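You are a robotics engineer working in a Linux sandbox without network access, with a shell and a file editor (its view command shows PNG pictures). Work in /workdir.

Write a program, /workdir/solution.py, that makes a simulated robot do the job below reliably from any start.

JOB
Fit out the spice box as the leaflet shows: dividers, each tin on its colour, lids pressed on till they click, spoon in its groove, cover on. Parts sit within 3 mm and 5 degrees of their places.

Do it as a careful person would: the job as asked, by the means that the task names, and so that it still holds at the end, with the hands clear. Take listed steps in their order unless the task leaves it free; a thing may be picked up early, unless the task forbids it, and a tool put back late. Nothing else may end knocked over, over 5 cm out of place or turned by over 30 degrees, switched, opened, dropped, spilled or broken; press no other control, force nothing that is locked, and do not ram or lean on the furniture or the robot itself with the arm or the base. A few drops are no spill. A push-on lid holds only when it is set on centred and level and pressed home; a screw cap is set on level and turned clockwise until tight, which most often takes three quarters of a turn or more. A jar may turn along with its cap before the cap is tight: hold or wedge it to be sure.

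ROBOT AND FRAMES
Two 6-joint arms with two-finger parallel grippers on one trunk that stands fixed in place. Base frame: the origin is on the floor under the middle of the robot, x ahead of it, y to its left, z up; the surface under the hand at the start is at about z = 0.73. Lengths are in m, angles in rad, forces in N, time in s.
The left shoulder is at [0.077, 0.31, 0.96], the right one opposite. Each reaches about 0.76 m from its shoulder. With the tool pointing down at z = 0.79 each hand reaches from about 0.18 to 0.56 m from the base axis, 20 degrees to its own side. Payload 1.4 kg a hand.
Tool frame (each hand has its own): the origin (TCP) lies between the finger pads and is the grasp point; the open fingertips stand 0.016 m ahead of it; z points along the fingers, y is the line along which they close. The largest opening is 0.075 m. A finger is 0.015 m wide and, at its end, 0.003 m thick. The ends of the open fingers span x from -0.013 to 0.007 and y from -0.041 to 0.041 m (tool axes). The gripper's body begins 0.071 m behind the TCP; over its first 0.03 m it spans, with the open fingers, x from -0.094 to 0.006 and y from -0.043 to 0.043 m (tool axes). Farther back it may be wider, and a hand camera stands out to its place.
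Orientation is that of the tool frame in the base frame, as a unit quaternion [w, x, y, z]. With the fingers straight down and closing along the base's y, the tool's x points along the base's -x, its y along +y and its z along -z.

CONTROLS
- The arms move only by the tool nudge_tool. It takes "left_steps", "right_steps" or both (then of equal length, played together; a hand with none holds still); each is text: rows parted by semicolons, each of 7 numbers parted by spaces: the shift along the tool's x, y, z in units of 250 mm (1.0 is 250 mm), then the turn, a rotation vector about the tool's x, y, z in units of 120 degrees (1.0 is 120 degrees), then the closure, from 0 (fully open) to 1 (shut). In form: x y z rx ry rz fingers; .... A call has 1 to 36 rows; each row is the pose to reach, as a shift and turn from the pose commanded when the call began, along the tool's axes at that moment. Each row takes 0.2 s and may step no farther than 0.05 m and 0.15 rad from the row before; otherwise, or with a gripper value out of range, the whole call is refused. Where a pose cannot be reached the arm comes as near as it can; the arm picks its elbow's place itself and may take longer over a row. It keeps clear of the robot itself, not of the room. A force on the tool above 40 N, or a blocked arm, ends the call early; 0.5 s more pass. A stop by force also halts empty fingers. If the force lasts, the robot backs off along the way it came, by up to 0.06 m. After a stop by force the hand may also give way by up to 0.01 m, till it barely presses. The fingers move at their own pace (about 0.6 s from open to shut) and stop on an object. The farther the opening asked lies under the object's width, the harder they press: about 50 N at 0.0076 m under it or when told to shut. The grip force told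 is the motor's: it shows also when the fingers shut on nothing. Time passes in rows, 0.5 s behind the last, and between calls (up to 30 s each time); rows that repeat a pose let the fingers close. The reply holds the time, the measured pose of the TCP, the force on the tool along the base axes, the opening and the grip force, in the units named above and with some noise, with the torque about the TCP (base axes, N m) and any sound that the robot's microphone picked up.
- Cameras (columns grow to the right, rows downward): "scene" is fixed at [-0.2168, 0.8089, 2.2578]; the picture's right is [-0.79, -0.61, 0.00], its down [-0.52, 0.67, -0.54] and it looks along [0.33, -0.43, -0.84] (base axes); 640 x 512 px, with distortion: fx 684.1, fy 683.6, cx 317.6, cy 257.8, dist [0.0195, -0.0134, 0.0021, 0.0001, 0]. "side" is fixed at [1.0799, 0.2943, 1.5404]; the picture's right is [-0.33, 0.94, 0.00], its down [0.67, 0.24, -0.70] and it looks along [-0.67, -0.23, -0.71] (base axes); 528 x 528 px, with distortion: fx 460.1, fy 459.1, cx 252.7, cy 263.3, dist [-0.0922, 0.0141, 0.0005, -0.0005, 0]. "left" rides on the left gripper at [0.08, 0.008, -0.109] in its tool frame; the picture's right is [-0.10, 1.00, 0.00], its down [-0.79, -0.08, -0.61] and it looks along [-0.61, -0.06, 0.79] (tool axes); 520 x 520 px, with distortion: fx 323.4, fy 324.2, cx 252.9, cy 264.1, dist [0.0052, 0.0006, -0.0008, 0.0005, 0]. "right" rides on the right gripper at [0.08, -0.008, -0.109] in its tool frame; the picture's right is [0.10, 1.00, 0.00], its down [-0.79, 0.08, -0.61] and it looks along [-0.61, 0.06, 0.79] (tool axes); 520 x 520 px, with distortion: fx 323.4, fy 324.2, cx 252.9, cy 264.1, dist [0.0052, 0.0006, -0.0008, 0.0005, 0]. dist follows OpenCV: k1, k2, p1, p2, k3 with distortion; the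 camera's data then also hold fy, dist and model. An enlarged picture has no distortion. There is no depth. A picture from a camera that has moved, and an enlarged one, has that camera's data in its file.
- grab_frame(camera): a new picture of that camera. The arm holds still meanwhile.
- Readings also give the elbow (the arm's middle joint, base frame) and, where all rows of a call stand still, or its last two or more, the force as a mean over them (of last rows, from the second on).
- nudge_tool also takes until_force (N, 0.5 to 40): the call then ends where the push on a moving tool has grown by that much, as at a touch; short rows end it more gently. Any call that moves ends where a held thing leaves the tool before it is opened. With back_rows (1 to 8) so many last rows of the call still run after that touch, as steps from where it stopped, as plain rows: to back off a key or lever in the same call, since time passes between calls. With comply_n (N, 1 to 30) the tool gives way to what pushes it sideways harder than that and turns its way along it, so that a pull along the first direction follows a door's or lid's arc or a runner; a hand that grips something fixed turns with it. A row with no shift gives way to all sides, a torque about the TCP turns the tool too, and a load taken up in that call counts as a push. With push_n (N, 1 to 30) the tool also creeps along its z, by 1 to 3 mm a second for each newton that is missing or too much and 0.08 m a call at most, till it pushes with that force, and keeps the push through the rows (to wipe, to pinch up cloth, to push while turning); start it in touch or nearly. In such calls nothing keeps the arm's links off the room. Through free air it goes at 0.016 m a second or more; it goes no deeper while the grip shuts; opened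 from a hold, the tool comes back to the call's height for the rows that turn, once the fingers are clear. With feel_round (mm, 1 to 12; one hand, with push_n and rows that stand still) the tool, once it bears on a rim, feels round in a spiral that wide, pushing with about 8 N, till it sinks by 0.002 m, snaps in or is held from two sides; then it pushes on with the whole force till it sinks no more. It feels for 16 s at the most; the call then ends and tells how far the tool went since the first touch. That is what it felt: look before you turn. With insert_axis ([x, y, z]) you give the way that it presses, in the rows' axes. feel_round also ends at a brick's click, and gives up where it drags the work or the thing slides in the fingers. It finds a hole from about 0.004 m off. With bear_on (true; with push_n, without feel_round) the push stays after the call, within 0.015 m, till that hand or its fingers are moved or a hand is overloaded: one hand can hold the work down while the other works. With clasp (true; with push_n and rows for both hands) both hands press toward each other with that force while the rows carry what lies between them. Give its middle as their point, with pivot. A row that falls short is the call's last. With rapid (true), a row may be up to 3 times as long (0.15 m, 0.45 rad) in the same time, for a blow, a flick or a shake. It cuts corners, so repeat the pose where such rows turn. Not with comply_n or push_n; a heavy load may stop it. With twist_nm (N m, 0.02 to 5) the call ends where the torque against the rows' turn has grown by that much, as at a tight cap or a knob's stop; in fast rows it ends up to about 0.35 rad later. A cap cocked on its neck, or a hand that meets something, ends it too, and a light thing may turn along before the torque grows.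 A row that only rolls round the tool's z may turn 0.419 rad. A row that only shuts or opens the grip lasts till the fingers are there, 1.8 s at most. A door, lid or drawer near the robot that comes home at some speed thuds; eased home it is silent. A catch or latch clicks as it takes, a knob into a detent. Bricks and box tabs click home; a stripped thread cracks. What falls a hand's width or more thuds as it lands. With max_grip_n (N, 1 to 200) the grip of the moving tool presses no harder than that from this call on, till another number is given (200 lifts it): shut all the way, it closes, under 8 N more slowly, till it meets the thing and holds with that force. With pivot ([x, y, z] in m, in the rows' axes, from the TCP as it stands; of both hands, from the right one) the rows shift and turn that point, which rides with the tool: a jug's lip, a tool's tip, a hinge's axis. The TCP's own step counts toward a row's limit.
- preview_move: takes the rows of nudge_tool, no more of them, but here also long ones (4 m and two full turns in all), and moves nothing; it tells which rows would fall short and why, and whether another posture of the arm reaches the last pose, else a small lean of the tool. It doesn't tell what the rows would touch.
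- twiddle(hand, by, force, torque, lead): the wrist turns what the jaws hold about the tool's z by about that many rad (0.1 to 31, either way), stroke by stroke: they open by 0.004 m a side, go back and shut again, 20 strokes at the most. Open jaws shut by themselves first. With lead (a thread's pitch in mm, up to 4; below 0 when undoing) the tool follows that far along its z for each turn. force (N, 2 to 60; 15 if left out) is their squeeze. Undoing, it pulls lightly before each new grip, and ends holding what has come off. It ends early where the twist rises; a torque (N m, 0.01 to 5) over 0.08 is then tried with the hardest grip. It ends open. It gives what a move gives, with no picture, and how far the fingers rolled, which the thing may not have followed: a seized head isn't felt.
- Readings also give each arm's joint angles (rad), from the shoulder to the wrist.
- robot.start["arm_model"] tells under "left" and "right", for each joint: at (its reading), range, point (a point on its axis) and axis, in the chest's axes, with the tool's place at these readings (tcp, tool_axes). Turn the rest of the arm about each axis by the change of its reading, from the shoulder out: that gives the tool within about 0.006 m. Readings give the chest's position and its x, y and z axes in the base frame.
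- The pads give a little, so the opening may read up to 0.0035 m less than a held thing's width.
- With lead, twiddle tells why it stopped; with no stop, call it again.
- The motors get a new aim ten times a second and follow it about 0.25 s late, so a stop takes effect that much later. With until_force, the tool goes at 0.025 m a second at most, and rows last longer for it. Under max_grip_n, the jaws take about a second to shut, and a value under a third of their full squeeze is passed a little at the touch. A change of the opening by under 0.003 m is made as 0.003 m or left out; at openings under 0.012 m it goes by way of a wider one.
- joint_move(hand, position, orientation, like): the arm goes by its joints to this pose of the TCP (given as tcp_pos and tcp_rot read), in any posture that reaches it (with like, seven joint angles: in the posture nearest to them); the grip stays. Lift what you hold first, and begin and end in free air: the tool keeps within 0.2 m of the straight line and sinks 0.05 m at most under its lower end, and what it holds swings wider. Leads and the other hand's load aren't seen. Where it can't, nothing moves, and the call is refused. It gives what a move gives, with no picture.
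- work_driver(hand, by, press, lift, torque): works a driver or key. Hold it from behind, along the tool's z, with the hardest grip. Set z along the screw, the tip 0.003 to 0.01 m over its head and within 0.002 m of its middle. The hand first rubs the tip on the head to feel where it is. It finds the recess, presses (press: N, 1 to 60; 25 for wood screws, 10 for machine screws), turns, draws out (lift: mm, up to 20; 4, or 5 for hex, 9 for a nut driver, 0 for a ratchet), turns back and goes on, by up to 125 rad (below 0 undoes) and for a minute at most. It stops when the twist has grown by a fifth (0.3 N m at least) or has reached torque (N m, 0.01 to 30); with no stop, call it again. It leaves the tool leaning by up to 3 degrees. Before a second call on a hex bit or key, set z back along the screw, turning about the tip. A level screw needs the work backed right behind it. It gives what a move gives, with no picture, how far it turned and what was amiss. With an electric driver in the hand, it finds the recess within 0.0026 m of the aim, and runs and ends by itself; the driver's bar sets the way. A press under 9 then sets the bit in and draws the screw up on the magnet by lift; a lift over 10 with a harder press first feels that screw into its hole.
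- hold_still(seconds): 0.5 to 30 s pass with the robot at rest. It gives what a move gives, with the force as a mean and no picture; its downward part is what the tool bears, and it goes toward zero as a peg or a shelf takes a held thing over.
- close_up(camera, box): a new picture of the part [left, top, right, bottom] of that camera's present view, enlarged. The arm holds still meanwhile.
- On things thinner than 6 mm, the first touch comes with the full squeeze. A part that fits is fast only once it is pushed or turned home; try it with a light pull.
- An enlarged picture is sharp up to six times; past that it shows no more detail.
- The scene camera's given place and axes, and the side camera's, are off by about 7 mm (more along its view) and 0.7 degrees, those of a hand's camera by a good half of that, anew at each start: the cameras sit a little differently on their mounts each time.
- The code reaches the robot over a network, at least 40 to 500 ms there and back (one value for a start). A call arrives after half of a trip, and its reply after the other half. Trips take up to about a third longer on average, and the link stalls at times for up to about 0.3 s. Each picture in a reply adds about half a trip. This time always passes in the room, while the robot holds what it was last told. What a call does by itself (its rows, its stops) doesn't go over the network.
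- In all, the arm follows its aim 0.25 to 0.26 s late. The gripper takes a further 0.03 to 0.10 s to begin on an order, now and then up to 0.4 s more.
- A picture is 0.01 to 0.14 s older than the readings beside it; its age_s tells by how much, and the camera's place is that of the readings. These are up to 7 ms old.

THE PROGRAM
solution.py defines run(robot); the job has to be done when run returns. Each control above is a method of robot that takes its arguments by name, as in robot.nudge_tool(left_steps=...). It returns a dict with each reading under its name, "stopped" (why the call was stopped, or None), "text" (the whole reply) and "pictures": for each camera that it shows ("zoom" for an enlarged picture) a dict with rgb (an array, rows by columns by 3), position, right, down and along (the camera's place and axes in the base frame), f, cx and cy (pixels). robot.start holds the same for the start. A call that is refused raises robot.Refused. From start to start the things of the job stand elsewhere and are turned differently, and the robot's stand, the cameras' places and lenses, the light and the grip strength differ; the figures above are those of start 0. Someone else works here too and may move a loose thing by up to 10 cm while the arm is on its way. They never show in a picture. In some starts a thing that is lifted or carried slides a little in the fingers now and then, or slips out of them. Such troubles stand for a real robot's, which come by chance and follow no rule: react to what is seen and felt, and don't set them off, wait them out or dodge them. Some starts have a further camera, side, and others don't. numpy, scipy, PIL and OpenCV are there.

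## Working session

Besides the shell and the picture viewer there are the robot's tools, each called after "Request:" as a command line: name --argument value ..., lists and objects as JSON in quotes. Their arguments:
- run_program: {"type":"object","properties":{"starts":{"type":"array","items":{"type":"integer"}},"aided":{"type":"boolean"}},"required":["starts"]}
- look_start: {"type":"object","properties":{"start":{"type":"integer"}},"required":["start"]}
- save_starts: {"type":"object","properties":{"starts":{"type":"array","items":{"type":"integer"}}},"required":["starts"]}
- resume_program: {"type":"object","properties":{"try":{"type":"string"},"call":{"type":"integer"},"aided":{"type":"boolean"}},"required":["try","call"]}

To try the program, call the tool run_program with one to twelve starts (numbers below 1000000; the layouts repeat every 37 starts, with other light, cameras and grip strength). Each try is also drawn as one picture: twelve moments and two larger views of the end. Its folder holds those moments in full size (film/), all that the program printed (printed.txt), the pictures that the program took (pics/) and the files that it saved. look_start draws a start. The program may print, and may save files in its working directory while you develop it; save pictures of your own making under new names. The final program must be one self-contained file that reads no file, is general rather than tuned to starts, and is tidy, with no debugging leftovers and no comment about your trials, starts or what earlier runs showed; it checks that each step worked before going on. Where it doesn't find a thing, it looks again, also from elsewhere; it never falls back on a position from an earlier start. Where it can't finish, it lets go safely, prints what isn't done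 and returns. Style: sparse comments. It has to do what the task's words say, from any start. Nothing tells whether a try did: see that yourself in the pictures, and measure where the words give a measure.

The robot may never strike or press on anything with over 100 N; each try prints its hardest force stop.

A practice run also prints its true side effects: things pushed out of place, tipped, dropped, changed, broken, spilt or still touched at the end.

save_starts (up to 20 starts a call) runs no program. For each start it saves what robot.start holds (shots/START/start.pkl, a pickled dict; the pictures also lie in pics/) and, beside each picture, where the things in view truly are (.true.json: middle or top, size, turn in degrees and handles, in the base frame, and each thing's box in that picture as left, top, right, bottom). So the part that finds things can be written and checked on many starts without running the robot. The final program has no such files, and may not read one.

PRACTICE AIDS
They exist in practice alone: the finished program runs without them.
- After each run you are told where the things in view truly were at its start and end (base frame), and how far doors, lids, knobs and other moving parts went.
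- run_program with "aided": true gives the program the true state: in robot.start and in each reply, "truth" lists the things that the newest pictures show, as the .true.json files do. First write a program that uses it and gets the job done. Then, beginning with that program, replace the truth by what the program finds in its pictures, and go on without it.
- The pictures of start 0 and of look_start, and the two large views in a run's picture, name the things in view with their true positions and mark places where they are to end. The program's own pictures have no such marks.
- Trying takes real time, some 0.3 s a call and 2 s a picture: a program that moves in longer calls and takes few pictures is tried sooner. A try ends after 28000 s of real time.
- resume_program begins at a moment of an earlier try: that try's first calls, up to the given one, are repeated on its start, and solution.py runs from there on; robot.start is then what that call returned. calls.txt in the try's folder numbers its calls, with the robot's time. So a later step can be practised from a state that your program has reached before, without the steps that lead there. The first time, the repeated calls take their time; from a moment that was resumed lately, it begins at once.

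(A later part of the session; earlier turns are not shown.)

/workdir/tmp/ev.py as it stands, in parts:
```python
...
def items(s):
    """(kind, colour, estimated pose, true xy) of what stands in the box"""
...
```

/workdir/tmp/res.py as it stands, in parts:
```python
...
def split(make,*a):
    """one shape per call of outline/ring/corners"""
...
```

```bash
cd /workdir && cat > tmp/v076.py <<'EOF'
import numpy as np
D={
201:((358,154,-96),[(411,208),(405,148),(400,89),(352,215),(347,155),(339,95)],(297,161,-96),(357,155)),
202:((523,133,174),[(578,77),(519,84),(459,91),(585,138),(525,144),(465,151)],(531,192,173),(524,133)),
204:((370,101,-82),[(410,167),None,(426,50),(351,161),(359,101),(368,41)],(310,94,-82),(369,102)),
205:((506,155,-91),[(555,215),(555,155),(554,95),(493,216),(494,156),(494,96)],(446,157,-91),(505,156)),
206:((387,134,-147),[(464,126),(414,94),(362,61),(431,177),(380,143),(331,110)],(355,185,-147),(387,136)),
207:((427,140,-90),[(474,201),(474,141),(475,80),(416,201),(415,140),(415,79)],(366,141,-90),(426,141)),
208:((498,80,88),[(449,22),(451,82),(452,142),(508,20),(511,79),(512,140)],(559,78,88),(499,79)),
209:((460,73,-84),[(500,138),(507,78),(512,17),(442,131),(447,72),(453,13)],(399,67,-85),(459,74)),
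210:((355,135,-90),[(403,195),(403,135),(402,75),(343,195),(343,135),(344,75)],(294,138,-90),(354,136)),
}
exec(open('tmp/v062.py').read().split('}\n')[1].split('for k,(b,t,s,c) in D.items():\n    a=np.radians(b[2]);R=np.array([[np.cos(a),-np.sin(a)],[np.sin(a),np.cos(a)]])\n    print(k,[None if q is None else tuple')[0])
EOF
./py tmp/v076.py; ls runs/076_start203 runs/076_start203/pics | head -150; cat runs/076_start203/printed.txt; cut -c1-200 runs/076_start203/calls.txt | tail -130
```

```text
201 [1.4, 1.4, 0.4, 0.6, 0.7, 1.2] spoon 0.9 0 cover 1.4
202 [1.8, 1.5, 0.8, 1.2, 1.0, 0.4] spoon 2.2 -1 cover 1.0
204 [0.6, None, 1.7, 2.4, 1.8, 1.7] spoon 1.5 0 cover 1.4
205 [0.9, 1.1, 1.2, 2.4, 0.8, 1.1] spoon 1.2 0 cover 1.4
206 [0.5, 0.9, 1.0, 0.5, 1.0, 1.4] spoon 1.1 0 cover 2.0
207 [1.6, 1.6, 0.2, 1.2, 0.2, 1.0] spoon 1.0 0 cover 1.4
208 [1.3, 1.3, 0.4, 0.5, 1.4, 0.5] spoon 0.3 0 cover 1.4
209 [1.7, 1.0, 2.6, 0.4, 1.3, 1.8] spoon 0.7 -1 cover 1.4
210 [0.2, 0.2, 1.2, 0.2, 0.2, 0.8] spoon 3.0 0 cover 1.4
runs/076_start203:
calls.txt
film
film.png
pics
printed.txt
solution.py

runs/076_start203/pics:
000_left.json
000_left.png
000_right.json
000_right.png
000_scene.json
000_scene.png
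000_side.json
000_side.png
001_left.json
001_left.png
002_right.json
002_right.png
006_left.json
006_left.png
008_left.json
008_left.png
011_left.json
011_left.png
013_left.json
013_left.png
016_left.json
016_left.png
018_left.json
018_left.png
021_left.json
021_left.png
023_left.json
023_left.png
026_left.json
026_left.png
030_right.json
030_right.png
032_right.json
032_right.png
035_right.json
035_right.png
037_right.json
037_right.png
040_right.json
040_right.png
043_right.json
043_right.png
045_right.json
045_right.png
048_right.json
048_right.png
051_right.json
051_right.png
056_left.json
056_left.png
060_left.json
060_left.png
062_left.json
062_left.png
065_left.json
065_left.png
081_left.json
081_left.png
083_left.json
083_left.png
086_left.json
086_left.png
101_left.json
101_left.png
104_left.json
104_left.png
107_left.json
107_left.png
109_left.json
109_left.png
115_left.json
115_left.png
116_zoom.json
116_zoom.png
118_left.json
118_left.png
119_zoom.json
119_zoom.png
122_left.json
122_left.png
123_zoom.json
123_zoom.png
125_left.json
125_left.png
126_zoom.json
126_zoom.png
129_left.json
129_left.png
130_zoom.json
130_zoom.png
132_left.json
132_left.png
133_zoom.json
133_zoom.png
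136_left.json
136_left.png
137_zoom.json
137_zoom.png
141_left.json
141_left.png
143_left.json
143_left.png
146_left.json
146_left.png
148_left.json
148_left.png
150_left.json
150_left.png
153_left.json
153_left.png
155_left.json
155_left.png
158_left.json
158_left.png
160_left.json
160_left.png
162_left.json
162_left.png
165_left.json
165_left.png
167_left.json
167_left.png
169_left.json
169_left.png
172_left.json
172_left.png
174_left.json
174_left.png
176_left.json
176_left.png
179_left.json
179_left.png
181_left.json
181_left.png
183_left.json
183_left.png
185_left.json
185_left.png
188_left.json
188_left.png
190_left.json
Stopped: the short divider could not be put in its place.
Not done: short divider, short divider, red tin, yellow tin, green tin, blue tin, black tin, purple tin, lid, lid, lid, lid, lid, lid, spoon, cover.
76 159.4 s nudge_tool
77 160.7 s nudge_tool
78 163.3 s nudge_tool
79 166.1 s nudge_tool
80 166.3 s grab_frame
81 169.2 s nudge_tool
82 169.4 s grab_frame
83 181.2 s nudge_tool
84 181.5 s grab_frame
85 186.4 s nudge_tool
86 186.6 s grab_frame
87 188.1 s nudge_tool
88 189.8 s nudge_tool
89 195.5 s nudge_tool
90 200.0 s nudge_tool
91 200.2 s grab_frame
92 200.6 s close_up
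93 204.5 s nudge_tool
94 204.7 s grab_frame
95 205.0 s close_up
96 212.2 s nudge_tool
97 212.5 s grab_frame
98 212.8 s close_up
99 220.1 s nudge_tool
100 220.3 s grab_frame
101 220.7 s close_up
102 224.3 s nudge_tool
103 224.5 s grab_frame
104 224.9 s close_up
105 228.4 s nudge_tool
106 228.7 s grab_frame
107 229.0 s close_up
108 230.8 s nudge_tool
109 233.8 s nudge_tool
110 234.1 s grab_frame
111 234.4 s close_up
112 240.5 s nudge_tool
113 243.8 s nudge_tool
114 244.1 s grab_frame
115 248.0 s nudge_tool
116 248.2 s grab_frame
117 256.8 s nudge_tool
118 257.0 s grab_frame
119 261.0 s nudge_tool
120 261.2 s grab_frame
121 270.1 s nudge_tool
122 270.4 s grab_frame
123 274.3 s nudge_tool
124 274.6 s grab_frame
125 283.3 s nudge_tool
126 283.5 s grab_frame
127 287.4 s nudge_tool
128 287.6 s grab_frame
129 296.5 s nudge_tool
130 296.7 s grab_frame
131 300.7 s nudge_tool
132 300.9 s grab_frame
133 309.1 s nudge_tool
134 309.3 s grab_frame
135 313.2 s nudge_tool
136 313.5 s grab_frame
137 321.5 s nudge_tool
138 321.7 s grab_frame
139 325.6 s nudge_tool
140 325.9 s grab_frame
141 333.8 s nudge_tool
142 334.1 s grab_frame
143 338.0 s nudge_tool
144 338.2 s grab_frame
145 345.4 s nudge_tool
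146 345.6 s grab_frame
147 349.5 s nudge_tool
148 349.7 s grab_frame
149 357.3 s nudge_tool
150 357.5 s grab_frame
151 361.4 s nudge_tool
152 361.6 s grab_frame
153 369.0 s nudge_tool
154 369.2 s grab_frame
155 373.1 s nudge_tool
156 373.4 s grab_frame
157 381.6 s nudge_tool
158 381.8 s grab_frame
159 385.7 s nudge_tool
160 385.9 s grab_frame
161 393.7 s nudge_tool
162 394.0 s grab_frame
163 397.9 s nudge_tool
164 398.1 s grab_frame
165 406.3 s nudge_tool
166 406.5 s grab_frame
167 410.4 s nudge_tool
168 410.7 s grab_frame
169 418.0 s nudge_tool
170 418.2 s grab_frame
171 422.2 s nudge_tool
172 422.4 s grab_frame
173 430.5 s nudge_tool
174 430.7 s grab_frame
175 434.6 s nudge_tool
176 434.9 s grab_frame
177 442.6 s nudge_tool
178 442.9 s grab_frame
179 446.8 s nudge_tool
180 447.0 s grab_frame
181 454.4 s nudge_tool
182 454.6 s grab_frame
183 458.5 s nudge_tool
184 458.7 s grab_frame
185 466.4 s nudge_tool
186 466.6 s grab_frame
187 470.5 s nudge_tool
188 470.8 s grab_frame
189 478.0 s nudge_tool
190 478.2 s grab_frame
191 482.2 s nudge_tool
192 482.4 s grab_frame
193 489.7 s nudge_tool
194 489.9 s grab_frame
195 493.8 s nudge_tool
196 494.0 s grab_frame
197 502.3 s nudge_tool
198 502.5 s grab_frame
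199 506.5 s nudge_tool
200 506.7 s grab_frame
201 514.3 s nudge_tool
202 514.5 s grab_frame
203 518.4 s nudge_tool
204 518.6 s grab_frame
205 524.7 s nudge_tool
```

View /workdir/runs/076_start203/film.png

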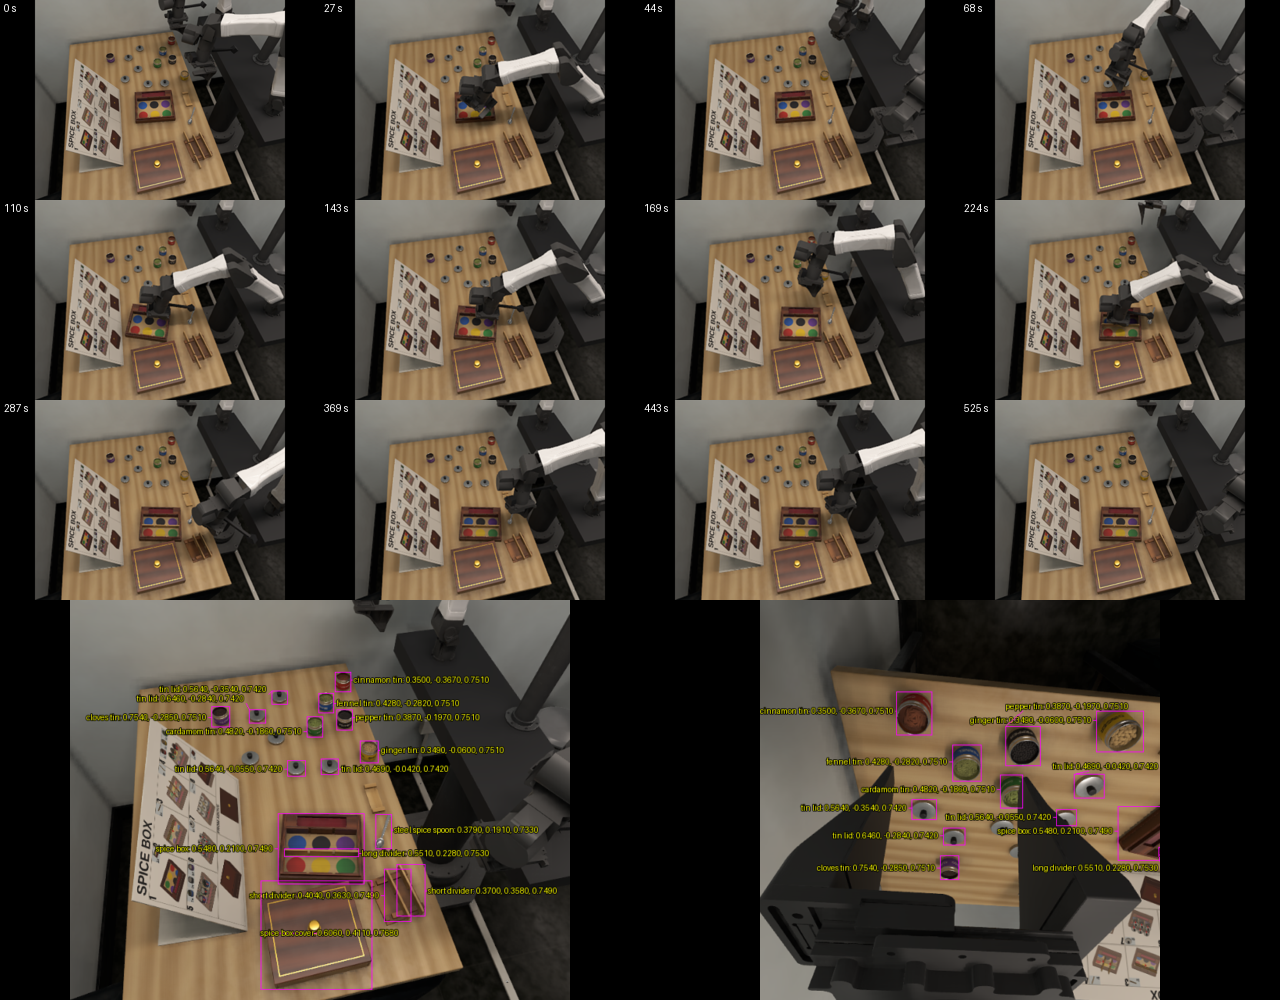

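```bash
cd /workdir && ./py tmp/tile.py tmp/t203.png 3 520 runs/076_start203/pics/{101,104,141,143,146,148}_left.png; wc -l src/*.py; grep -n "def " src/job.py; cat pipeline.py
```

```text
   286 src/arm.py
    57 src/calib.py
   150 src/core.py
   107 src/find.py
   217 src/fit.py
   192 src/grasps.py
   174 src/hunt.py
   917 src/job.py
    80 src/kin.py
    14 src/main.py
    51 src/plan0.py
   196 src/shapes.py
   301 src/things.py
    55 src/tones.py
  2797 total
27:def aloft(T):
32:def seated(X, gap=0.0055):
38:    def __init__(self, robot):
47:    def other(self, arm):
52:    def survey(self):
56:        def look(arm):
64:        def adjust():
73:        def tour(arm, poses):
107:    def find(self, thing):
133:    def hunted(self, thing, views, centre):  #dev
141:    def park(self, arm):
151:    def watch(self, trip):
162:    def travel(self, arm, T):
182:    def efforts(self, thing, T, tight, before=(None, None)):
185:    def cheapest(self, thing, picks, places, care=1.0):
189:    def nearest_arm(self, point):
192:    def plan(self, thing, errand=None):
230:    def early_trip(self):
246:    def rising(self, thing, T, spots):
255:    def righting(self, thing):
272:    def spots(self, thing):
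285:    def pair_lids(self):
301:    def sight(self, trip, within, views=()):
330:    def side_views(self, arm, T):
341:    def opening(self, trip, T):
343:        def room(opening):
349:    def reach(self, trip):
364:    def approach(self, trip):
384:    def feel_down(self, trip, T):
397:    def draw(self, arm, thing, hold):
406:        def peek(tag):  #dev
426:    def box_too_far(self):
435:    def draw_box(self):
441:    def rake(self, trip):
449:    def pick(self, trip):
467:    def let_go(self, trip):
475:    def put_down(self, trip):
489:    def shed(self, trip):
498:    def overview(self, trip):
506:    def see_box(self, trip, view, sigma, search):
524:    def align(self, view, seen, lasting):
531:    def views(self, trip, anew=False):
546:    def see_cover(self, trip):
561:    def observe(self, trip, anew=False):
590:    def record(self, trip, tag, X, fit):  #dev
594:    def refit(self, trip, thing):
607:    def check(self, trip):
642:    def inspect(self):
654:    def hover(self, trip, height):
661:    def sway(self, trip, X, rows, sizes):
669:    def lower(self, trip, X, rows=14, sizes=(0.003, 0.003, 0.012)):
676:    def settle(self, trip, X):
698:    def set_divider(self, trip):
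726:    def set_tin(self, trip):
733:    def hook(self, trip):
751:    def press(self, trip, limit):
763:    def clicked(self):
766:    def pull(self, trip):
777:    def set_lid(self, trip):
792:    def set_spoon(self, trip):
799:    def set_cover(self, trip):
831:    def step(self, thing):
862:    def holding(self):
865:    def recover(self, trouble):
890:    def leave(self):
899:    def work(self):
import sys; sys.path.insert(0,'/workdir')
from devkit import *
from job import *
@harness
def run(R):
    J=begin(R)
    try: J.work()
    except Trouble as t: print('STOPPED',t)
    J.leave()
    print('left:',[t.name for t in J.world.todo()])
```

View /workdir/tmp/t203.png

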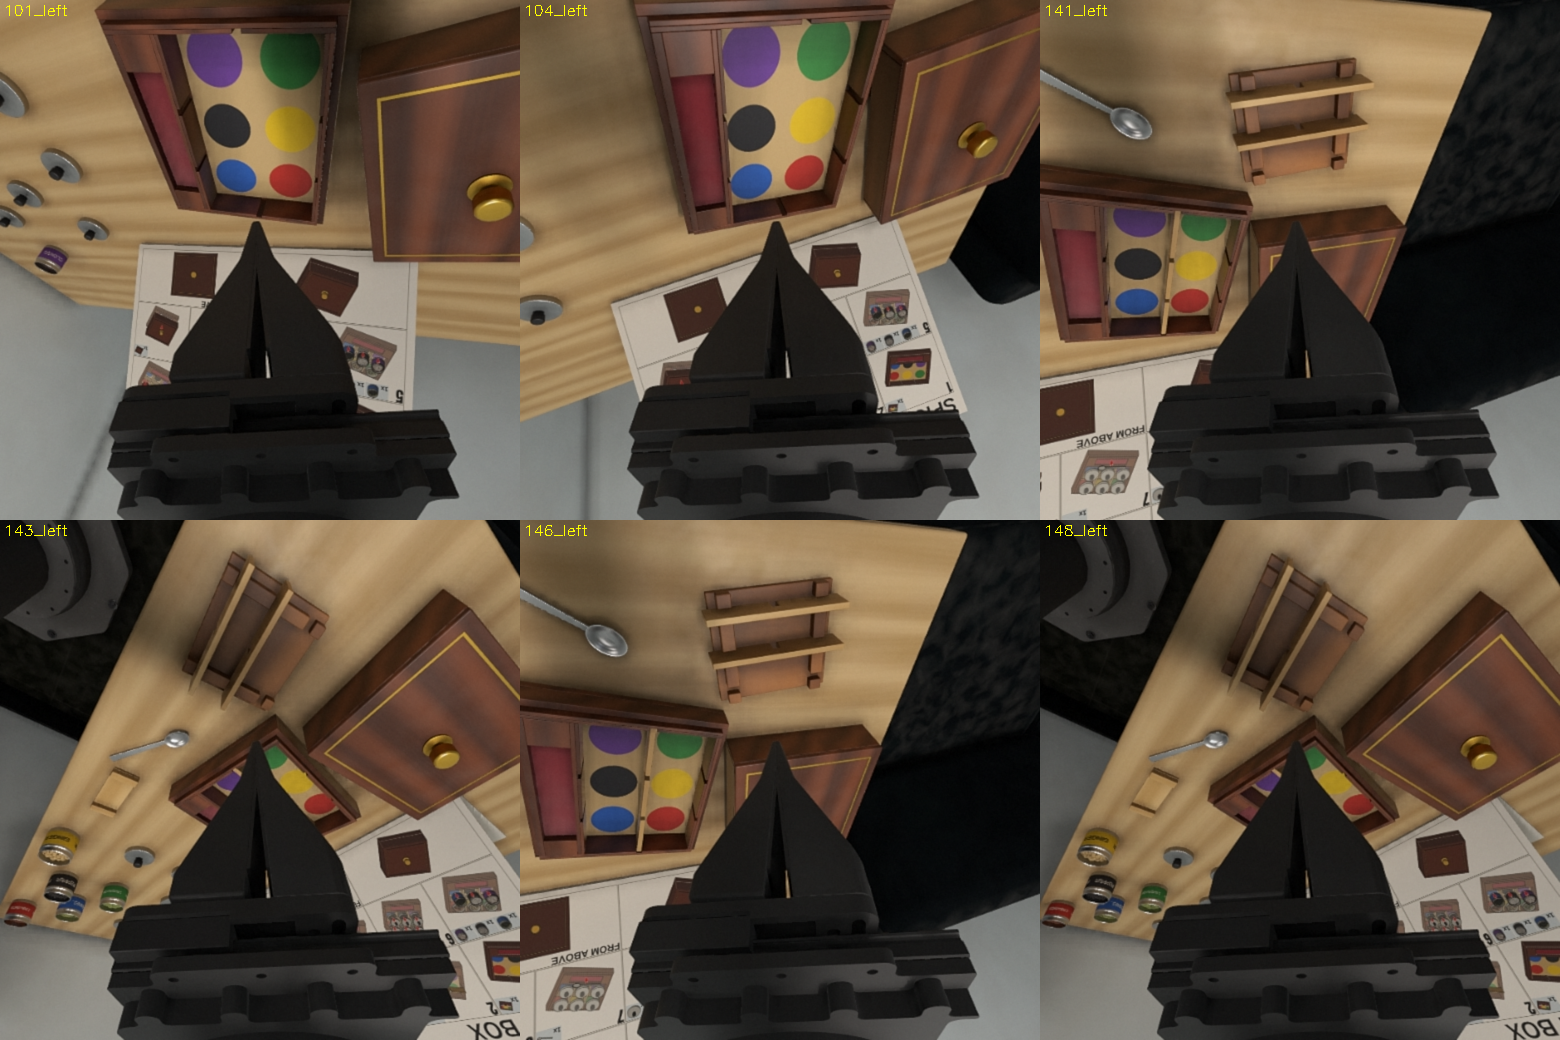

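```bash
cd /workdir && sed -n 1,500p src/job.py
```

```text
from calib import *  #dev
from grasps import *  #dev
from plan0 import *  #dev
from devkit import mm, note, snap  #dev

SAFE = TABLE + 0.17
RELAY = 1.2
RIM = 0.007
# The upward force that the motors' friction shows when the hand has come down through free air.
FRICTION = 2.5
# How far over its seat a thing that is down may seem to be.
SEATED = {"divider": 0.002, "tin": 0.004, "lid": 0.0025, "spoon": 0.0045}
FINE = (0.002, 0.0012, 0.0008)
# How far the box may be from where a picture should have it: the spread, and the range to search.
ELSEWHERE = [0.01, 0.01, 0.004, 0.012, 0.012, 0.05], [0.01, 0.01, 0, 0, 0, 0.05]
NUDGED = [0.004, 0.004, 0.0004, 0.003, 0.003, 0.03], [0.006, 0.006, 0, 0, 0, 0.04]
ASKEW = [0.01, 0.01, 0.01, 0.01, 0.01, 0.02], [0.012, 0.012, 0, 0, 0, 0.02]
STEADY = [0.001, 0.001, 0.0015, 0.003, 0.003, 0.003], [0.003, 0.003, 0.003, 0, 0, 0]
# The same for a thing in the pinch, from where it last lay there.
FIRM = {"divider": ([0.0004, 0.0003, 0.0004, 0.004, 0.03, 0.003], [0.001, 0, 0.001, 0, 0.06, 0]),
        "spoon": ([0.001, 0.0003, 0.001, 0.2, 0.06, 0.003], [0.003, 0, 0.0018, 0, 0.08, 0])}
SWIVELLED = [0.0004, 0.0003, 0.0004, 0.004, 0.1, 0.003], [0, 0, 0, 0, 0.25, 0]
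LOOSE = [0.004, 0.0006, 0.004, 0.006, 0.06, 0.005], [0.003, 0, 0.0048, 0, 0.08, 0]
ROLLED = [0.004, 0.0006, 0.002, 0.2, 0.06, 0.005], [0.008, 0, 0.003, 0, 0.08, 0]


def aloft(T):
    """T, moved up to the safe height and out from the robot's plate."""
    return frame(np.maximum(T[:3, 3], [0.25, -1, SAFE]), T[:3, :3])


def seated(X, gap=0.0055):
    """Whether the cover, at this pose from its seat, is down over the box's lip all round."""
    return apply(X, np.insert(oblong(-0.099, 0.099, -0.088, 0.088), 2, 0, 1))[:, 2].max() < gap


class Job:
    def __init__(self, robot):
        self.link = Link(robot)
        self.arms = [Arm(self.link, name) for name in ("left", "right")]
        self.world = World()
        self.clutter = self.trip = None
        self.stirred = self.drawn = False
        for thing in self.world.parts:
            thing.grasps = grasps_for(thing)

    def other(self, arm):
        return self.arms[arm is self.arms[0]]

    # Looking round

    def survey(self):
        """Look over the table with both hands, learn the arms' errors from the box, and find the things."""
        world, views, sightings = self.world, [], []

        def look(arm):
            view = arm.look()
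            views.append(view)
            fit = sight_box(view)
            if fit:
                sightings.append((view, inv(view.T) @ fit.T, fit.info))
            return view

        def adjust():
            if not sightings:
                raise Trouble("the box was not found")
            view, seen, _ = max(sightings, key=lambda s: s[2][2, 2])
            T = view.T @ seen
            world.box.put(calibrate(self.arms, sightings, flat(*T[:2, 3], TABLE + FLOOR, yaw_of(T)))[0])
            for view in views:
                view.arm.place(view)

        def tour(arm, poses):
            seen = []
            for T in poses:
                try:
                    arm.move(T, rest=3)
                    seen.append(look(arm))
                except Trouble:
                    arm.slide(UP * 0.02)
                    arm.sync()
            return seen

        for arm in self.arms:
            find_mount(arm, [look(arm)])
        with contextlib.suppress(Trouble):
            self.arms[1].move(park_pose(self.arms[1]))
        for arm in self.arms:
            arm.closure = 1.0
            tour(arm, [survey_pose(arm, *pose) for pose in SURVEY[arm.name]])
            adjust()
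            arm.closure = 0.0
            find_mount(arm, tour(arm, calibration_poses(arm, world.box.T[:3, 3], 4)))
            self.park(arm)
        adjust()
        world.find_room(views)
        plan = Plan(views)
        for thing in [world.cover, world.rack, *sorted(world.tins, key=lambda t: t.colour == "black"),
                      *world.lids, world.spoon]:
            world.locate(thing, plan)
        note("survey", [f"{t.name[:3]}{t.sure * 100:.0f}" for t in world.things if hasattr(t, "sure")])  #dev
        self.clutter = plan.clutter()
        for thing in world.others():
            if thing.kind in ("tin", "lid"):
                self.clutter = self.clutter[np.linalg.norm(self.clutter - thing.T[:2, 3], axis=1) > 0.047]

    def find(self, thing):
        """Look for a thing anew: first round where it was last, then all over the table."""
        world, views = self.world, []
        centres = SEARCH if thing.last is None else [thing.last[:2, 3], *SEARCH]
        for k, centre in enumerate(np.insert(centres, 2, TABLE + (0.06 if thing is world.cover else 0.015), 1)):
            arm = self.nearest_arm(centre)
            arm.closure, arm.skew, pair = 1.0, np.eye(4), []
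            self.park(self.other(arm))
            for T in lookouts(world, arm, centre):
                self.travel(arm, T)
                pair.append(arm.look())
            views += pair if thing.pattern else []
            near = k == 0 and thing.last is not None
            area = np.repeat(centre[:2], 2) + [-0.14, 0.14, -0.14, 0.14] if near else AREA
            sure = world.locate(thing, Plan(views, area)) if pair and thing.pattern else 0
            world.tried, first = [], sure  #dev
            if pair and thing in world.parts and (near or sure < 0.4):
                sure = world.hunt(thing, pair, centre) or sure * (sure > 0.3)
                self.hunted(thing, pair, centre)  #dev
            note(" find", thing.name, k, len(views), "%.2f %.2f" % (first, sure), thing.astray, "c", self.link.robot.count())  #dev
            if sure:
                return world.review(thing, pair)
            thing.put(None)
        thing.tries += 8
        raise Trouble(f"the {thing.name} was not found")

    def hunted(self, thing, views, centre):  #dev
        import pickle  #dev
        for score, worth, gap, T, fits in self.world.tried: note("   guess %.2f %.2f gap %.0f" % (score, worth, gap * 1e3), (T[:3, 3] - UP * TABLE) * 1e3, "tilt %.0f" % np.degrees(np.arccos(T[2, 2])), *["%.2f/%d" % (f.support, f.count) for f in fits])  #dev
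        if self.world.tried: snap(self, max(self.world.tried, key=lambda t: t[1])[4])  #dev
        pickle.dump((self.link.robot.count(), self.world.things.index(thing), centre, thing.last, [(v.T, v.tool, v.opening, v.blocked.astype(bool)) for v in views], [t.T for t in self.world.things]), open("hunt.pkl", "ab"))  #dev

    # Moving about

    def park(self, arm):
        """Take an arm out of the way; what it holds stays upright."""
        arm.skew, T = np.eye(4), park_pose(arm)
        if arm.holding:
            now = arm.true(arm.aim)
            turn = np.arctan2(*(T[:2, 3] - arm.chain.base)[::-1]) - np.arctan2(*(now[:2, 3] - arm.chain.base)[::-1])
            T = arm.nearest(frame(T[:3, 3] + [0.03, 0, -0.05], rot(UP * turn) @ now[:3, :3]))
        if np.linalg.norm(arm.true(arm.aim)[:3, 3] - T[:3, 3]) > 0.02:
            self.travel(arm, T)

    def watch(self, trip):
        """Have the idle arm look at the box from its own side."""
        arm = self.other(trip.arm)
        eyes, picky = WATCH[arm.name], trip.thing.kind == "divider"
        eye = min(eyes, key=lambda eye: eyes[eye] + (blindness(self.world, arm, trip, eye) if picky else 0))
        if picky: note("  watch", list(eyes).index(eye), trip.why); trip.why = ""  #dev
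        T = watch_pose(arm, eye, trip.box.T[:3, 3])
        if np.linalg.norm(untwist(inv(arm.true(arm.aim)) @ T)) > 0.08:
            arm.closure, arm.skew = 0.0, np.eye(4)
            self.travel(arm, T)

    def travel(self, arm, T):
        """To T by way of the safe height, round the leaflet."""
        start = arm.true(arm.aim)
        path = arm.route(start, T)
        if np.linalg.norm(T[:2, 3] - start[:2, 3]) > 0.04 or np.linalg.norm(untwist(inv(start) @ T)[3:]) > 0.3:
            A, B = (arm.nearest(aloft(P)) for P in (start, T))
            level = arm.route(A, B)
            for pull in (0.0, 0.04, 0.08, 0.12, 0.16):
                bow = np.sin(np.pi * np.arange(1, len(level)) / len(level)) ** 0.5
                path = [arm.nearest(aloft(flat(-pull * b, 0) @ P)) for b, P in zip(bow, level[:-1])] + [B]
                if min(self.world.headroom(P) for P in path) > min(0.015, *map(self.world.headroom, (A, B))) - 0.002:
                    break
            path = arm.route(start, A) + path + arm.route(B, T)
        arm.follow(path + [T] * 2)
        arm.sync()
        if np.linalg.norm(arm.pose()[:3, 3] - T[:3, 3]) > 0.025:
            raise Trouble(f"the {arm.name} arm does not get to its place")

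    # Planning

    def efforts(self, thing, T, tight, before=(None, None)):
        return [efforts(self.world, arm, thing, thing.grasps, T, tight, b) for arm, b in zip(self.arms, before)]

    def cheapest(self, thing, picks, places, care=1.0):
        return min((Trip(arm, thing, thing.grasps, a, b, care) for arm, a, b in zip(self.arms, picks, places)),
                   key=lambda t: t.cost)

    def nearest_arm(self, point):
        return min((arm for arm in self.arms if not arm.holding), key=lambda a: np.linalg.norm(a.chain.base - point[:2]))

    def plan(self, thing, errand=None):
        """The next trip: to the thing's seat or its errand, or to a spot on the table from where that is easier."""
        world, box = self.world, self.world.box
        inside = thing.kind != "cover" and np.linalg.norm(world.offset(thing)[:3, 3]) < 0.009
        aside = np.clip(world.offset(thing)[1, 3], -0.0025, 0.0025) if inside and thing is world.spoon else 0
        picks = self.efforts(thing, thing.T @ flat(0, -aside), inside)
        places = self.efforts(thing, box.T @ thing.seat, True)
        if errand:
            places = [[best_stroke(world, arm, errand, g.T)[:2] if g in RAKES else (np.inf, None) for g in thing.grasps]
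                      for arm in self.arms]
        trip = self.cheapest(thing, picks, picks if inside else places)
        if thing.astray and thing.kind in ("tin", "lid") and thing.T[2, 2] < 0.9 and not thing.fast:
            righting = self.righting(thing)
            if righting.cost + RELAY < trip.cost:
                return righting
        trip.final, trip.inside, trip.errand, total = True, inside, errand, trip.cost
        if total > RELAY + 0.2 and thing.kind != "divider" and not (inside or thing.fast):
            for spot in self.spots(thing):
                rest = RELAY + self.cheapest(thing, self.efforts(thing, spot, False, places), places).cost
                if rest < total:
                    first = self.cheapest(thing, picks, self.efforts(thing, spot, True, picks), 0.4)
                    if first.cost + rest < total:
                        trip, total = first, first.cost + rest
        far = not np.isfinite(total) or trip.grasp.lean > 0.6 and thing.faults > 2
        if thing.kind == "lid" and far and not (inside or thing.astray or world.spoon.done) and thing.T[0, 3] > 0.45:
            if world.spoon.T is None:
                self.find(world.spoon)
            with contextlib.suppress(Trouble):
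                return self.plan(world.spoon, thing)
        if not np.isfinite(trip.cost):
            world.lose(world.rack if thing in world.rack.riders else thing)
            raise Trouble(f"the {thing.name} is out of reach")
        turn = yaw_of(inv(box.T @ thing.seat) @ trip.target)
        if len(thing.symmetry) < 3:
            turn = min(thing.symmetry, key=lambda yaw: abs(wrap(yaw - turn)))
        trip.box, trip.seat = box, thing.seat @ flat(0, 0, 0, turn)
        return trip

    def early_trip(self):
        """The trip that fetches a lid from behind the box while the hand still fits over the box, if one is needed."""
        world, filled = self.world, self.world.filled()
        for lid in world.lids:
            if lid.T is None and lid.last is not None and lid.faults < 4:
                self.find(lid)
            if lid.T is not None and lid.T[0, 3] > world.box.T[0, 3] and lid.faults < 4:
                picks = self.efforts(lid, lid.T, False)
                later = [efforts(filled, arm, lid, lid.grasps, lid.T, False) for arm in self.arms]
                if self.cheapest(lid, picks, picks).cost + 10 < self.cheapest(lid, later, later).cost:
                    trips = [self.cheapest(lid, picks, self.efforts(lid, spot, True, picks)) for spot in self.spots(lid)]
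                    trip = min(trips, key=lambda trip: trip.cost, default=None)
                    if trip and np.isfinite(trip.cost):
                        return trip
        return None

    def rising(self, thing, T, spots):
        """The trip that stands a thing, toppled at T, up again on one of these spots."""
        grasps, trips = righting_grasps(thing), []
        for arm in self.arms:
            picks = efforts(self.world, arm, thing, grasps, T, False)
            trips += [Trip(arm, thing, grasps, picks, efforts(self.world, arm, thing, grasps, spot, True, picks))
                      for spot in spots]
        return min(trips, key=lambda trip: trip.cost)

    def righting(self, thing):
        """The trip that stands a toppled thing up again, or that first lays an overturned lid handier for that."""
        spots = self.spots(thing) or [flat(*thing.T[:2, 3], TABLE)]
        trip = self.rising(thing, thing.T, spots)
        if thing.kind == "lid" and thing.T[2, 2] < 0 and trip.cost > 4:
            grasps = [across(thing, side * angle, 0) for side in (1, -1) for angle in (2.15, 2.45, 2.75, 3)]
            picks = [efforts(self.world, arm, thing, grasps, thing.T, False) for arm in self.arms]
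            total = trip.cost - RELAY
            for spot, yaw in itertools.product(spots[:2], turns(8)):
                T = spot @ flat(0, 0, 0, yaw) @ OVERTURNED
                first = min((Trip(arm, thing, grasps, a, efforts(self.world, arm, thing, grasps, T, True, a))
                             for arm, a in zip(self.arms, picks)), key=lambda trip: trip.cost)
                cost = first.cost + self.rising(thing, T, spots).cost if first.cost < total else np.inf
                if cost < total:
                    trip, total = first, cost
        return trip

    def spots(self, thing):
        """Free places on the table where a thing can be put down, handy for both arms."""
        world = self.world
        xy = lattice((0.2, -0.25), (0.55, 0.45), 0.01)
        xy = xy[cKDTree(self.clutter).query(xy)[0] > thing.radius + 0.01]
        gap = world.distance(np.column_stack([xy, np.full(len(xy), TABLE + 0.004)]), world.others(thing))
        xy, chosen = xy[gap > thing.radius + 0.02], []
        for wish in ((0.33, 0.02), (0.38, -0.06), (0.33, 0.12), (0.42, 0.0)) if len(xy) else ():
            p = xy[np.argmin(np.linalg.norm(xy - wish, axis=1))]
            if all(np.linalg.norm(p - c) > 0.02 for c in chosen):
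                chosen.append(p)
        return [flat(*p, TABLE, yaw) for p in chosen for yaw in (turns(6) if len(thing.symmetry) < 3 else [0])]

    def pair_lids(self):
        """Give each tin the lid that is easiest to bring to it."""
        world = self.world
        seats = [tin.seat @ flat(0, 0, NECK) for tin in world.tins]
        places = [self.efforts(world.lids[0], world.box.T @ seat, True) for seat in seats]
        costs = np.zeros((len(seats), len(seats)))
        for i, lid in enumerate(world.lids):
            if lid.T is not None:
                picks = self.efforts(lid, lid.T, False)
                costs[i] = [min(self.cheapest(lid, picks, p).cost, 4) for p in places]
        for lid, k in zip(world.lids, linear_sum_assignment(costs)[1]):
            lid.tin, lid.seat, lid.name = world.tins[k], seats[k], f"lid of the {world.tins[k].name}"
        world.parts[9:15] = sorted(world.lids, key=lambda lid: 1 if lid.T is None else lid.T[0, 3])

    # Taking and leaving

    def sight(self, trip, within, views=()):
        """Place anew the thing that the hand is about to take; returns the tool's pose for the grasp."""
        world, thing = self.world, trip.thing
        view, turn = trip.arm.look(), inv(thing.stand(thing.T)) @ trip.source
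        if thing in world.rack.riders and within > 0.01:
            fit = world.fit(world.rack, world.rack.T, view, 0.02)
            note(" rack %.2f/%d" % (fit.support, fit.count), mm(untwist(inv(world.rack.T) @ fit.T)))  #dev
            if fit.support < 0.5:
                raise Missing(world.rack)
            world.rack.put(fit.T)
        if thing.kind == "divider" and not (thing.astray and within > 0.01):
            fit = Fit([view], thing.shape, thing.T, [0.002, 0.001, 0.0005, 0.003, 0.002, 0.005],
                      world.around(thing, thing.T), [0.003, 0.002, 0, 0, 0, 0], (0.002, 0.001))
        elif views:
            fit = world.fit(thing, thing.T, view, 0.018)
            note(" one %.2f/%d" % (fit.support, fit.count), mm(untwist(inv(thing.T) @ fit.T)))  #dev
            fit = Fit([view, *views], thing.shape, thing.stand(fit.T), [0.01, 0.01, 0.01, 0.2, 0.2, 0.1],
                      world.around(thing, thing.T), [0.01, 0, 0.013, 0, 0.27, 0])
        else:
            fit = world.fit(thing, thing.T, view, within)
        note(" seen %.2f/%d" % (fit.support, fit.count), mm(untwist(inv(thing.T) @ fit.T)), "z %.1f" % ((fit.T[2, 3] - TABLE) * 1e3), "c", self.link.robot.count())  #dev
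        snap(self, [fit])  #dev
        if fit.support > (0.3 if thing.kind == "divider" else 0.4):
            thing.put(fit.T)
        elif within > 0.01 or fit.sought > 25:
            raise Missing(world.rack if thing in world.rack.riders else thing)
        trip.source = thing.stand(thing.T) @ turn
        return trip.source @ trip.grasp.T

    def side_views(self, arm, T):
        """Pictures from both sides of the tool's pose T, which tell how high a thing lies."""
        views = []
        for side in (0.05, -0.05):
            P = raised(T @ flat(0, side), 0.03)
            points, room = hand_points(0.02)
            if arm.reaches(P) and self.world.clearance(apply(P, points), room) > 0.01:
                self.travel(arm, P) if not views else arm.move(P, 0.02, 3)
                views.append(arm.look())
        return views

    def opening(self, trip, T):
        """The opening that leaves the fingers the most room, both to the thing and to what stands around."""
        def room(opening):
            P, margin = hand_points(round(opening, 4))
            outside = self.world.clearance(apply(T, P), margin, trip.thing) + 0.0015
            return min(outside, (opening - trip.grasp.width) / 2) + 0.05 * opening
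        return max(np.linspace(trip.grasp.wide, trip.grasp.loose, 4), key=room)

    def reach(self, trip):
        """Bring the fingers down to the thing after a look from above; returns the pose that they aim at."""
        arm, T, mate = trip.arm, trip.source @ trip.grasp.T, self.other(trip.arm)
        if min(np.linalg.norm(mate.pose()[:2, 3] - P[:2, 3]) for P in (T, trip.target)) < 0.27 or mate.pose()[2, 3] < 0.96:
            self.park(mate)
        height = max(0.03, TABLE + 0.075 - T[2, 3])
        arm.closure, arm.skew = 1 - self.opening(trip, T) / OPEN, np.eye(4)
        over = arm.nearest(raised(T, height))
        unsure = trip.thing.kind == "spoon" or trip.thing.kind == "divider" and trip.thing.astray
        views = self.side_views(arm, over) if unsure and not trip.inside else []
        arm.move(over, 0.02, 3) if views else self.travel(arm, over)
        T = self.sight(trip, 0.012, views)
        arm.descend(raised(T, 0.002 if trip.thing.kind == "spoon" else -0.002), height - 0.006)
        return T

    def approach(self, trip):
        """Bring the fingers exactly to their place at the thing; returns that pose and by how much they miss it."""
        arm, spoon = trip.arm, trip.thing.kind == "spoon"
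        self.reach(trip)
        T = self.sight(trip, 0.004)
        note(" down", "%.1f" % ((arm.pose() - T)[2, 3] * 1e3), arm.reading("wrist_force"))  #dev
        push = arm.reading("wrist_force")[2] - FRICTION
        if push > 2:
            high = apply(arm.pose(), TIP)[2] > max(apply(T, TIP)[2] + 0.003 + 0.002 * spoon, TABLE + 0.008)
            if high and push > (5.5 if spoon else 12):
                raise Trouble(f"a finger stands on something beside the {trip.thing.name}")
            arm.slide(UP * (0.004 + push / 2000), 0.002)
        n = self.link.robot.count()  #dev
        miss = arm.trim(T, [0, 0, 0.01], 0.0013, np.inf if push > 2 or spoon else 0.0015)
        note(" trim", self.link.robot.count() - n, mm(miss))  #dev
        if spoon:
            self.feel_down(trip, T)
            miss[2] = (trip.source @ trip.grasp.T - arm.pose())[2, 3]
        return T, miss

    def feel_down(self, trip, T):
        """Lower the fingertips round the spoon's handle, till they meet what it lies on."""
        arm = trip.arm
        for _ in range(12):
            over = (arm.pose() - T)[2, 3]
            touch = arm.reading("wrist_force")[2] > (9 if over > 0.001 else 5.5)
            note("  feel %.1f" % (over * 1e3), arm.reading("wrist_force"))  #dev
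            if touch or over < (-0.009 if trip.thing.faults else -0.004):
                break
            arm.slide(-UP * 0.0018, 0.002)
        if over < 0.005 and (trip.inside or (apply(T, TIP) - apply(trip.grasp.T, TIP))[2] < TABLE + 0.005):
            trip.source = raised(trip.source, over)

    def draw(self, arm, thing, hold):
        """Draw a thing nearer over the table, with the shut fingers or with what they hold."""
        cost, T, legs = best_stroke(self.world, arm, thing, hold)
        note(" draw", thing.name, arm.name, "cost %.2f" % cost, "r %.3f" % arm.span(thing.T), None if legs is None else legs[-1] * 1e3)  #dev
        if not np.isfinite(cost):
            raise Trouble(f"the {thing.name} cannot be drawn nearer")
        trip = Trip(arm, thing, [Grasp(inv(thing.T) @ T)], [(cost, thing.T)], [(0, frame(legs[-1]) @ thing.T)])
        self.trip = self.trip or trip
        tip = apply(self.reach(trip), TIP)
        def peek(tag):  #dev
            if thing.kind != "lid": return  #dev
            view = arm.look(); fit = self.world.fit(thing, thing.T, view, 0.025)  #dev
            sp = Fit([view], self.world.spoon.shape, arm.pose() @ inv(hold), [1e-5] * 6); snap(self, [sp, fit])  #dev
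            note("  peek", tag, "%.2f" % fit.support, "lid in spoon frame", (hold @ inv(arm.pose()) @ fit.T)[:3, 3] * 1e3, "moved", mm(untwist(inv(T0) @ fit.T)), "c", self.link.robot.count())  #dev
        T0 = thing.T; peek("down")  #dev
        start, lead, way = arm.true(arm.aim), np.zeros(3), unit(legs[-1])
        for k, shift in enumerate([*legs, *[legs[-1]] * 3]):
            arm.move(frame(shift + lead) @ start, 0.003, 0)
            miss = tip + shift - apply(arm.pose(), TIP)
            note("   miss", miss * 1e3, arm.reading("wrist_force"))  #dev
            if k >= len(legs) - 1 and miss @ way < 0.003:
                break
            lead += 0.7 * np.clip(miss, [-0.012, -0.012, -0.004], [0.012, 0.012, 0.004])
        thing.put(frame(legs[-1] * .85) @ thing.T); peek("end"); thing.put(T0)  #dev
        arm.move(frame(-0.005 * way) @ arm.pose(), rest=1)
        arm.move(raised(arm.pose(), 0.05), 0.008)
        thing.put(frame(legs[-1] - 0.008 * way) @ thing.T)
        self.world.lose(thing)

    def box_too_far(self):
        """Whether the empty box stands at the end of the arms' reach or, once drawn nearer, still beyond it."""
        world, box = self.world, self.world.box
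        if box.riders or box.tries > 3:
            return False
        places = [self.efforts(d, box.T @ d.seat, True) for d in world.dividers]
        cost = max(self.cheapest(d, p, p).cost for d, p in zip(world.dividers, places))
        return cost > 4 and not (self.drawn and np.isfinite(cost))

    def draw_box(self):
        box = self.world.box
        box.tries += 1
        self.draw(self.nearest_arm(box.T[:3, 3]), box, np.eye(4))
        self.drawn = True

    def rake(self, trip):
        """Rake a lid that lies out of reach nearer with the spoon, and put the spoon down again."""
        lid, trip.errand, trip.faults = trip.errand, None, 3
        lid.faults = 0
        fits = np.isfinite(best_stroke(self.world, trip.arm, lid, inv(trip.held))[0])
        self.draw(trip.arm, lid, inv(trip.held) if fits else trip.grasp.T)
        self.shed(trip)

    def pick(self, trip):
        world, arm, thing, grasp = self.world, trip.arm, trip.thing, trip.grasp
        T, miss = self.approach(trip)
        if np.hypot(*miss[:2]) > 0.005 or miss[2] < -0.008:
            raise Trouble(f"the fingers do not get to the {thing.name}")
        trip.held = inv(arm.pose()) @ trip.source
        trip.held[1, 3] = 0
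        arm.grip(0)
        note(" grip", arm.reading("opening"), arm.reading("grip_force"))  #dev
        if abs(arm.reading("opening") + 0.001 - grasp.width) > 0.0035:
            arm.grip(self.opening(trip, T))
            raise Missing(world.rack if thing in world.rack.riders else thing)
        thing.home = trip.source if thing.home is None else thing.home
        world.take(thing)
        arm.holding = max(grasp.width - 0.005, 0.0015)
        if not trip.inside:
            arm.slide(UP * 0.02, 0.005)

    def let_go(self, trip):
        arm, T = trip.arm, trip.arm.pose()
        trip.thing.put(T @ trip.held)
        arm.holding = 0
        arm.grip(self.opening(trip, T))
        arm.slide(UP * max(0.035, TABLE + 0.095 - T[2, 3]), 0.006)
        arm.sync()

    def put_down(self, trip):
        arm, thing = trip.arm, trip.thing
        goal, arm.skew = trip.target @ inv(trip.held), np.eye(4)
        try:
            self.travel(arm, arm.nearest(raised(goal, 0.055)))
            arm.descend(raised(goal, -0.004), 0.03)
        except Trouble:
            self.world.mishaps += [goal] * 3
            raise
        self.let_go(trip)
        if thing.T[2, 2] < 0:
            return self.world.lose(thing)
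        thing.put(flat(*thing.T[:2, 3], TABLE, yaw_of(thing.T)))

    def shed(self, trip):
        """Put the held thing down on the table, where it was taken if there is no better spot."""
        spots = self.spots(trip.thing) + [trip.thing.home] * (trip.thing is self.world.cover)
        ways = [efforts(self.world, trip.arm, trip.thing, [trip.grasp], spot, True)[0] for spot in spots]
        trip.target = min(ways + [(9, trip.source)], key=lambda way: way[0])[1]
        self.put_down(trip)

    # Watching the work in the box

    def overview(self, trip):
        """A picture of the box from the hand that watches."""
        arm = trip.arm
```

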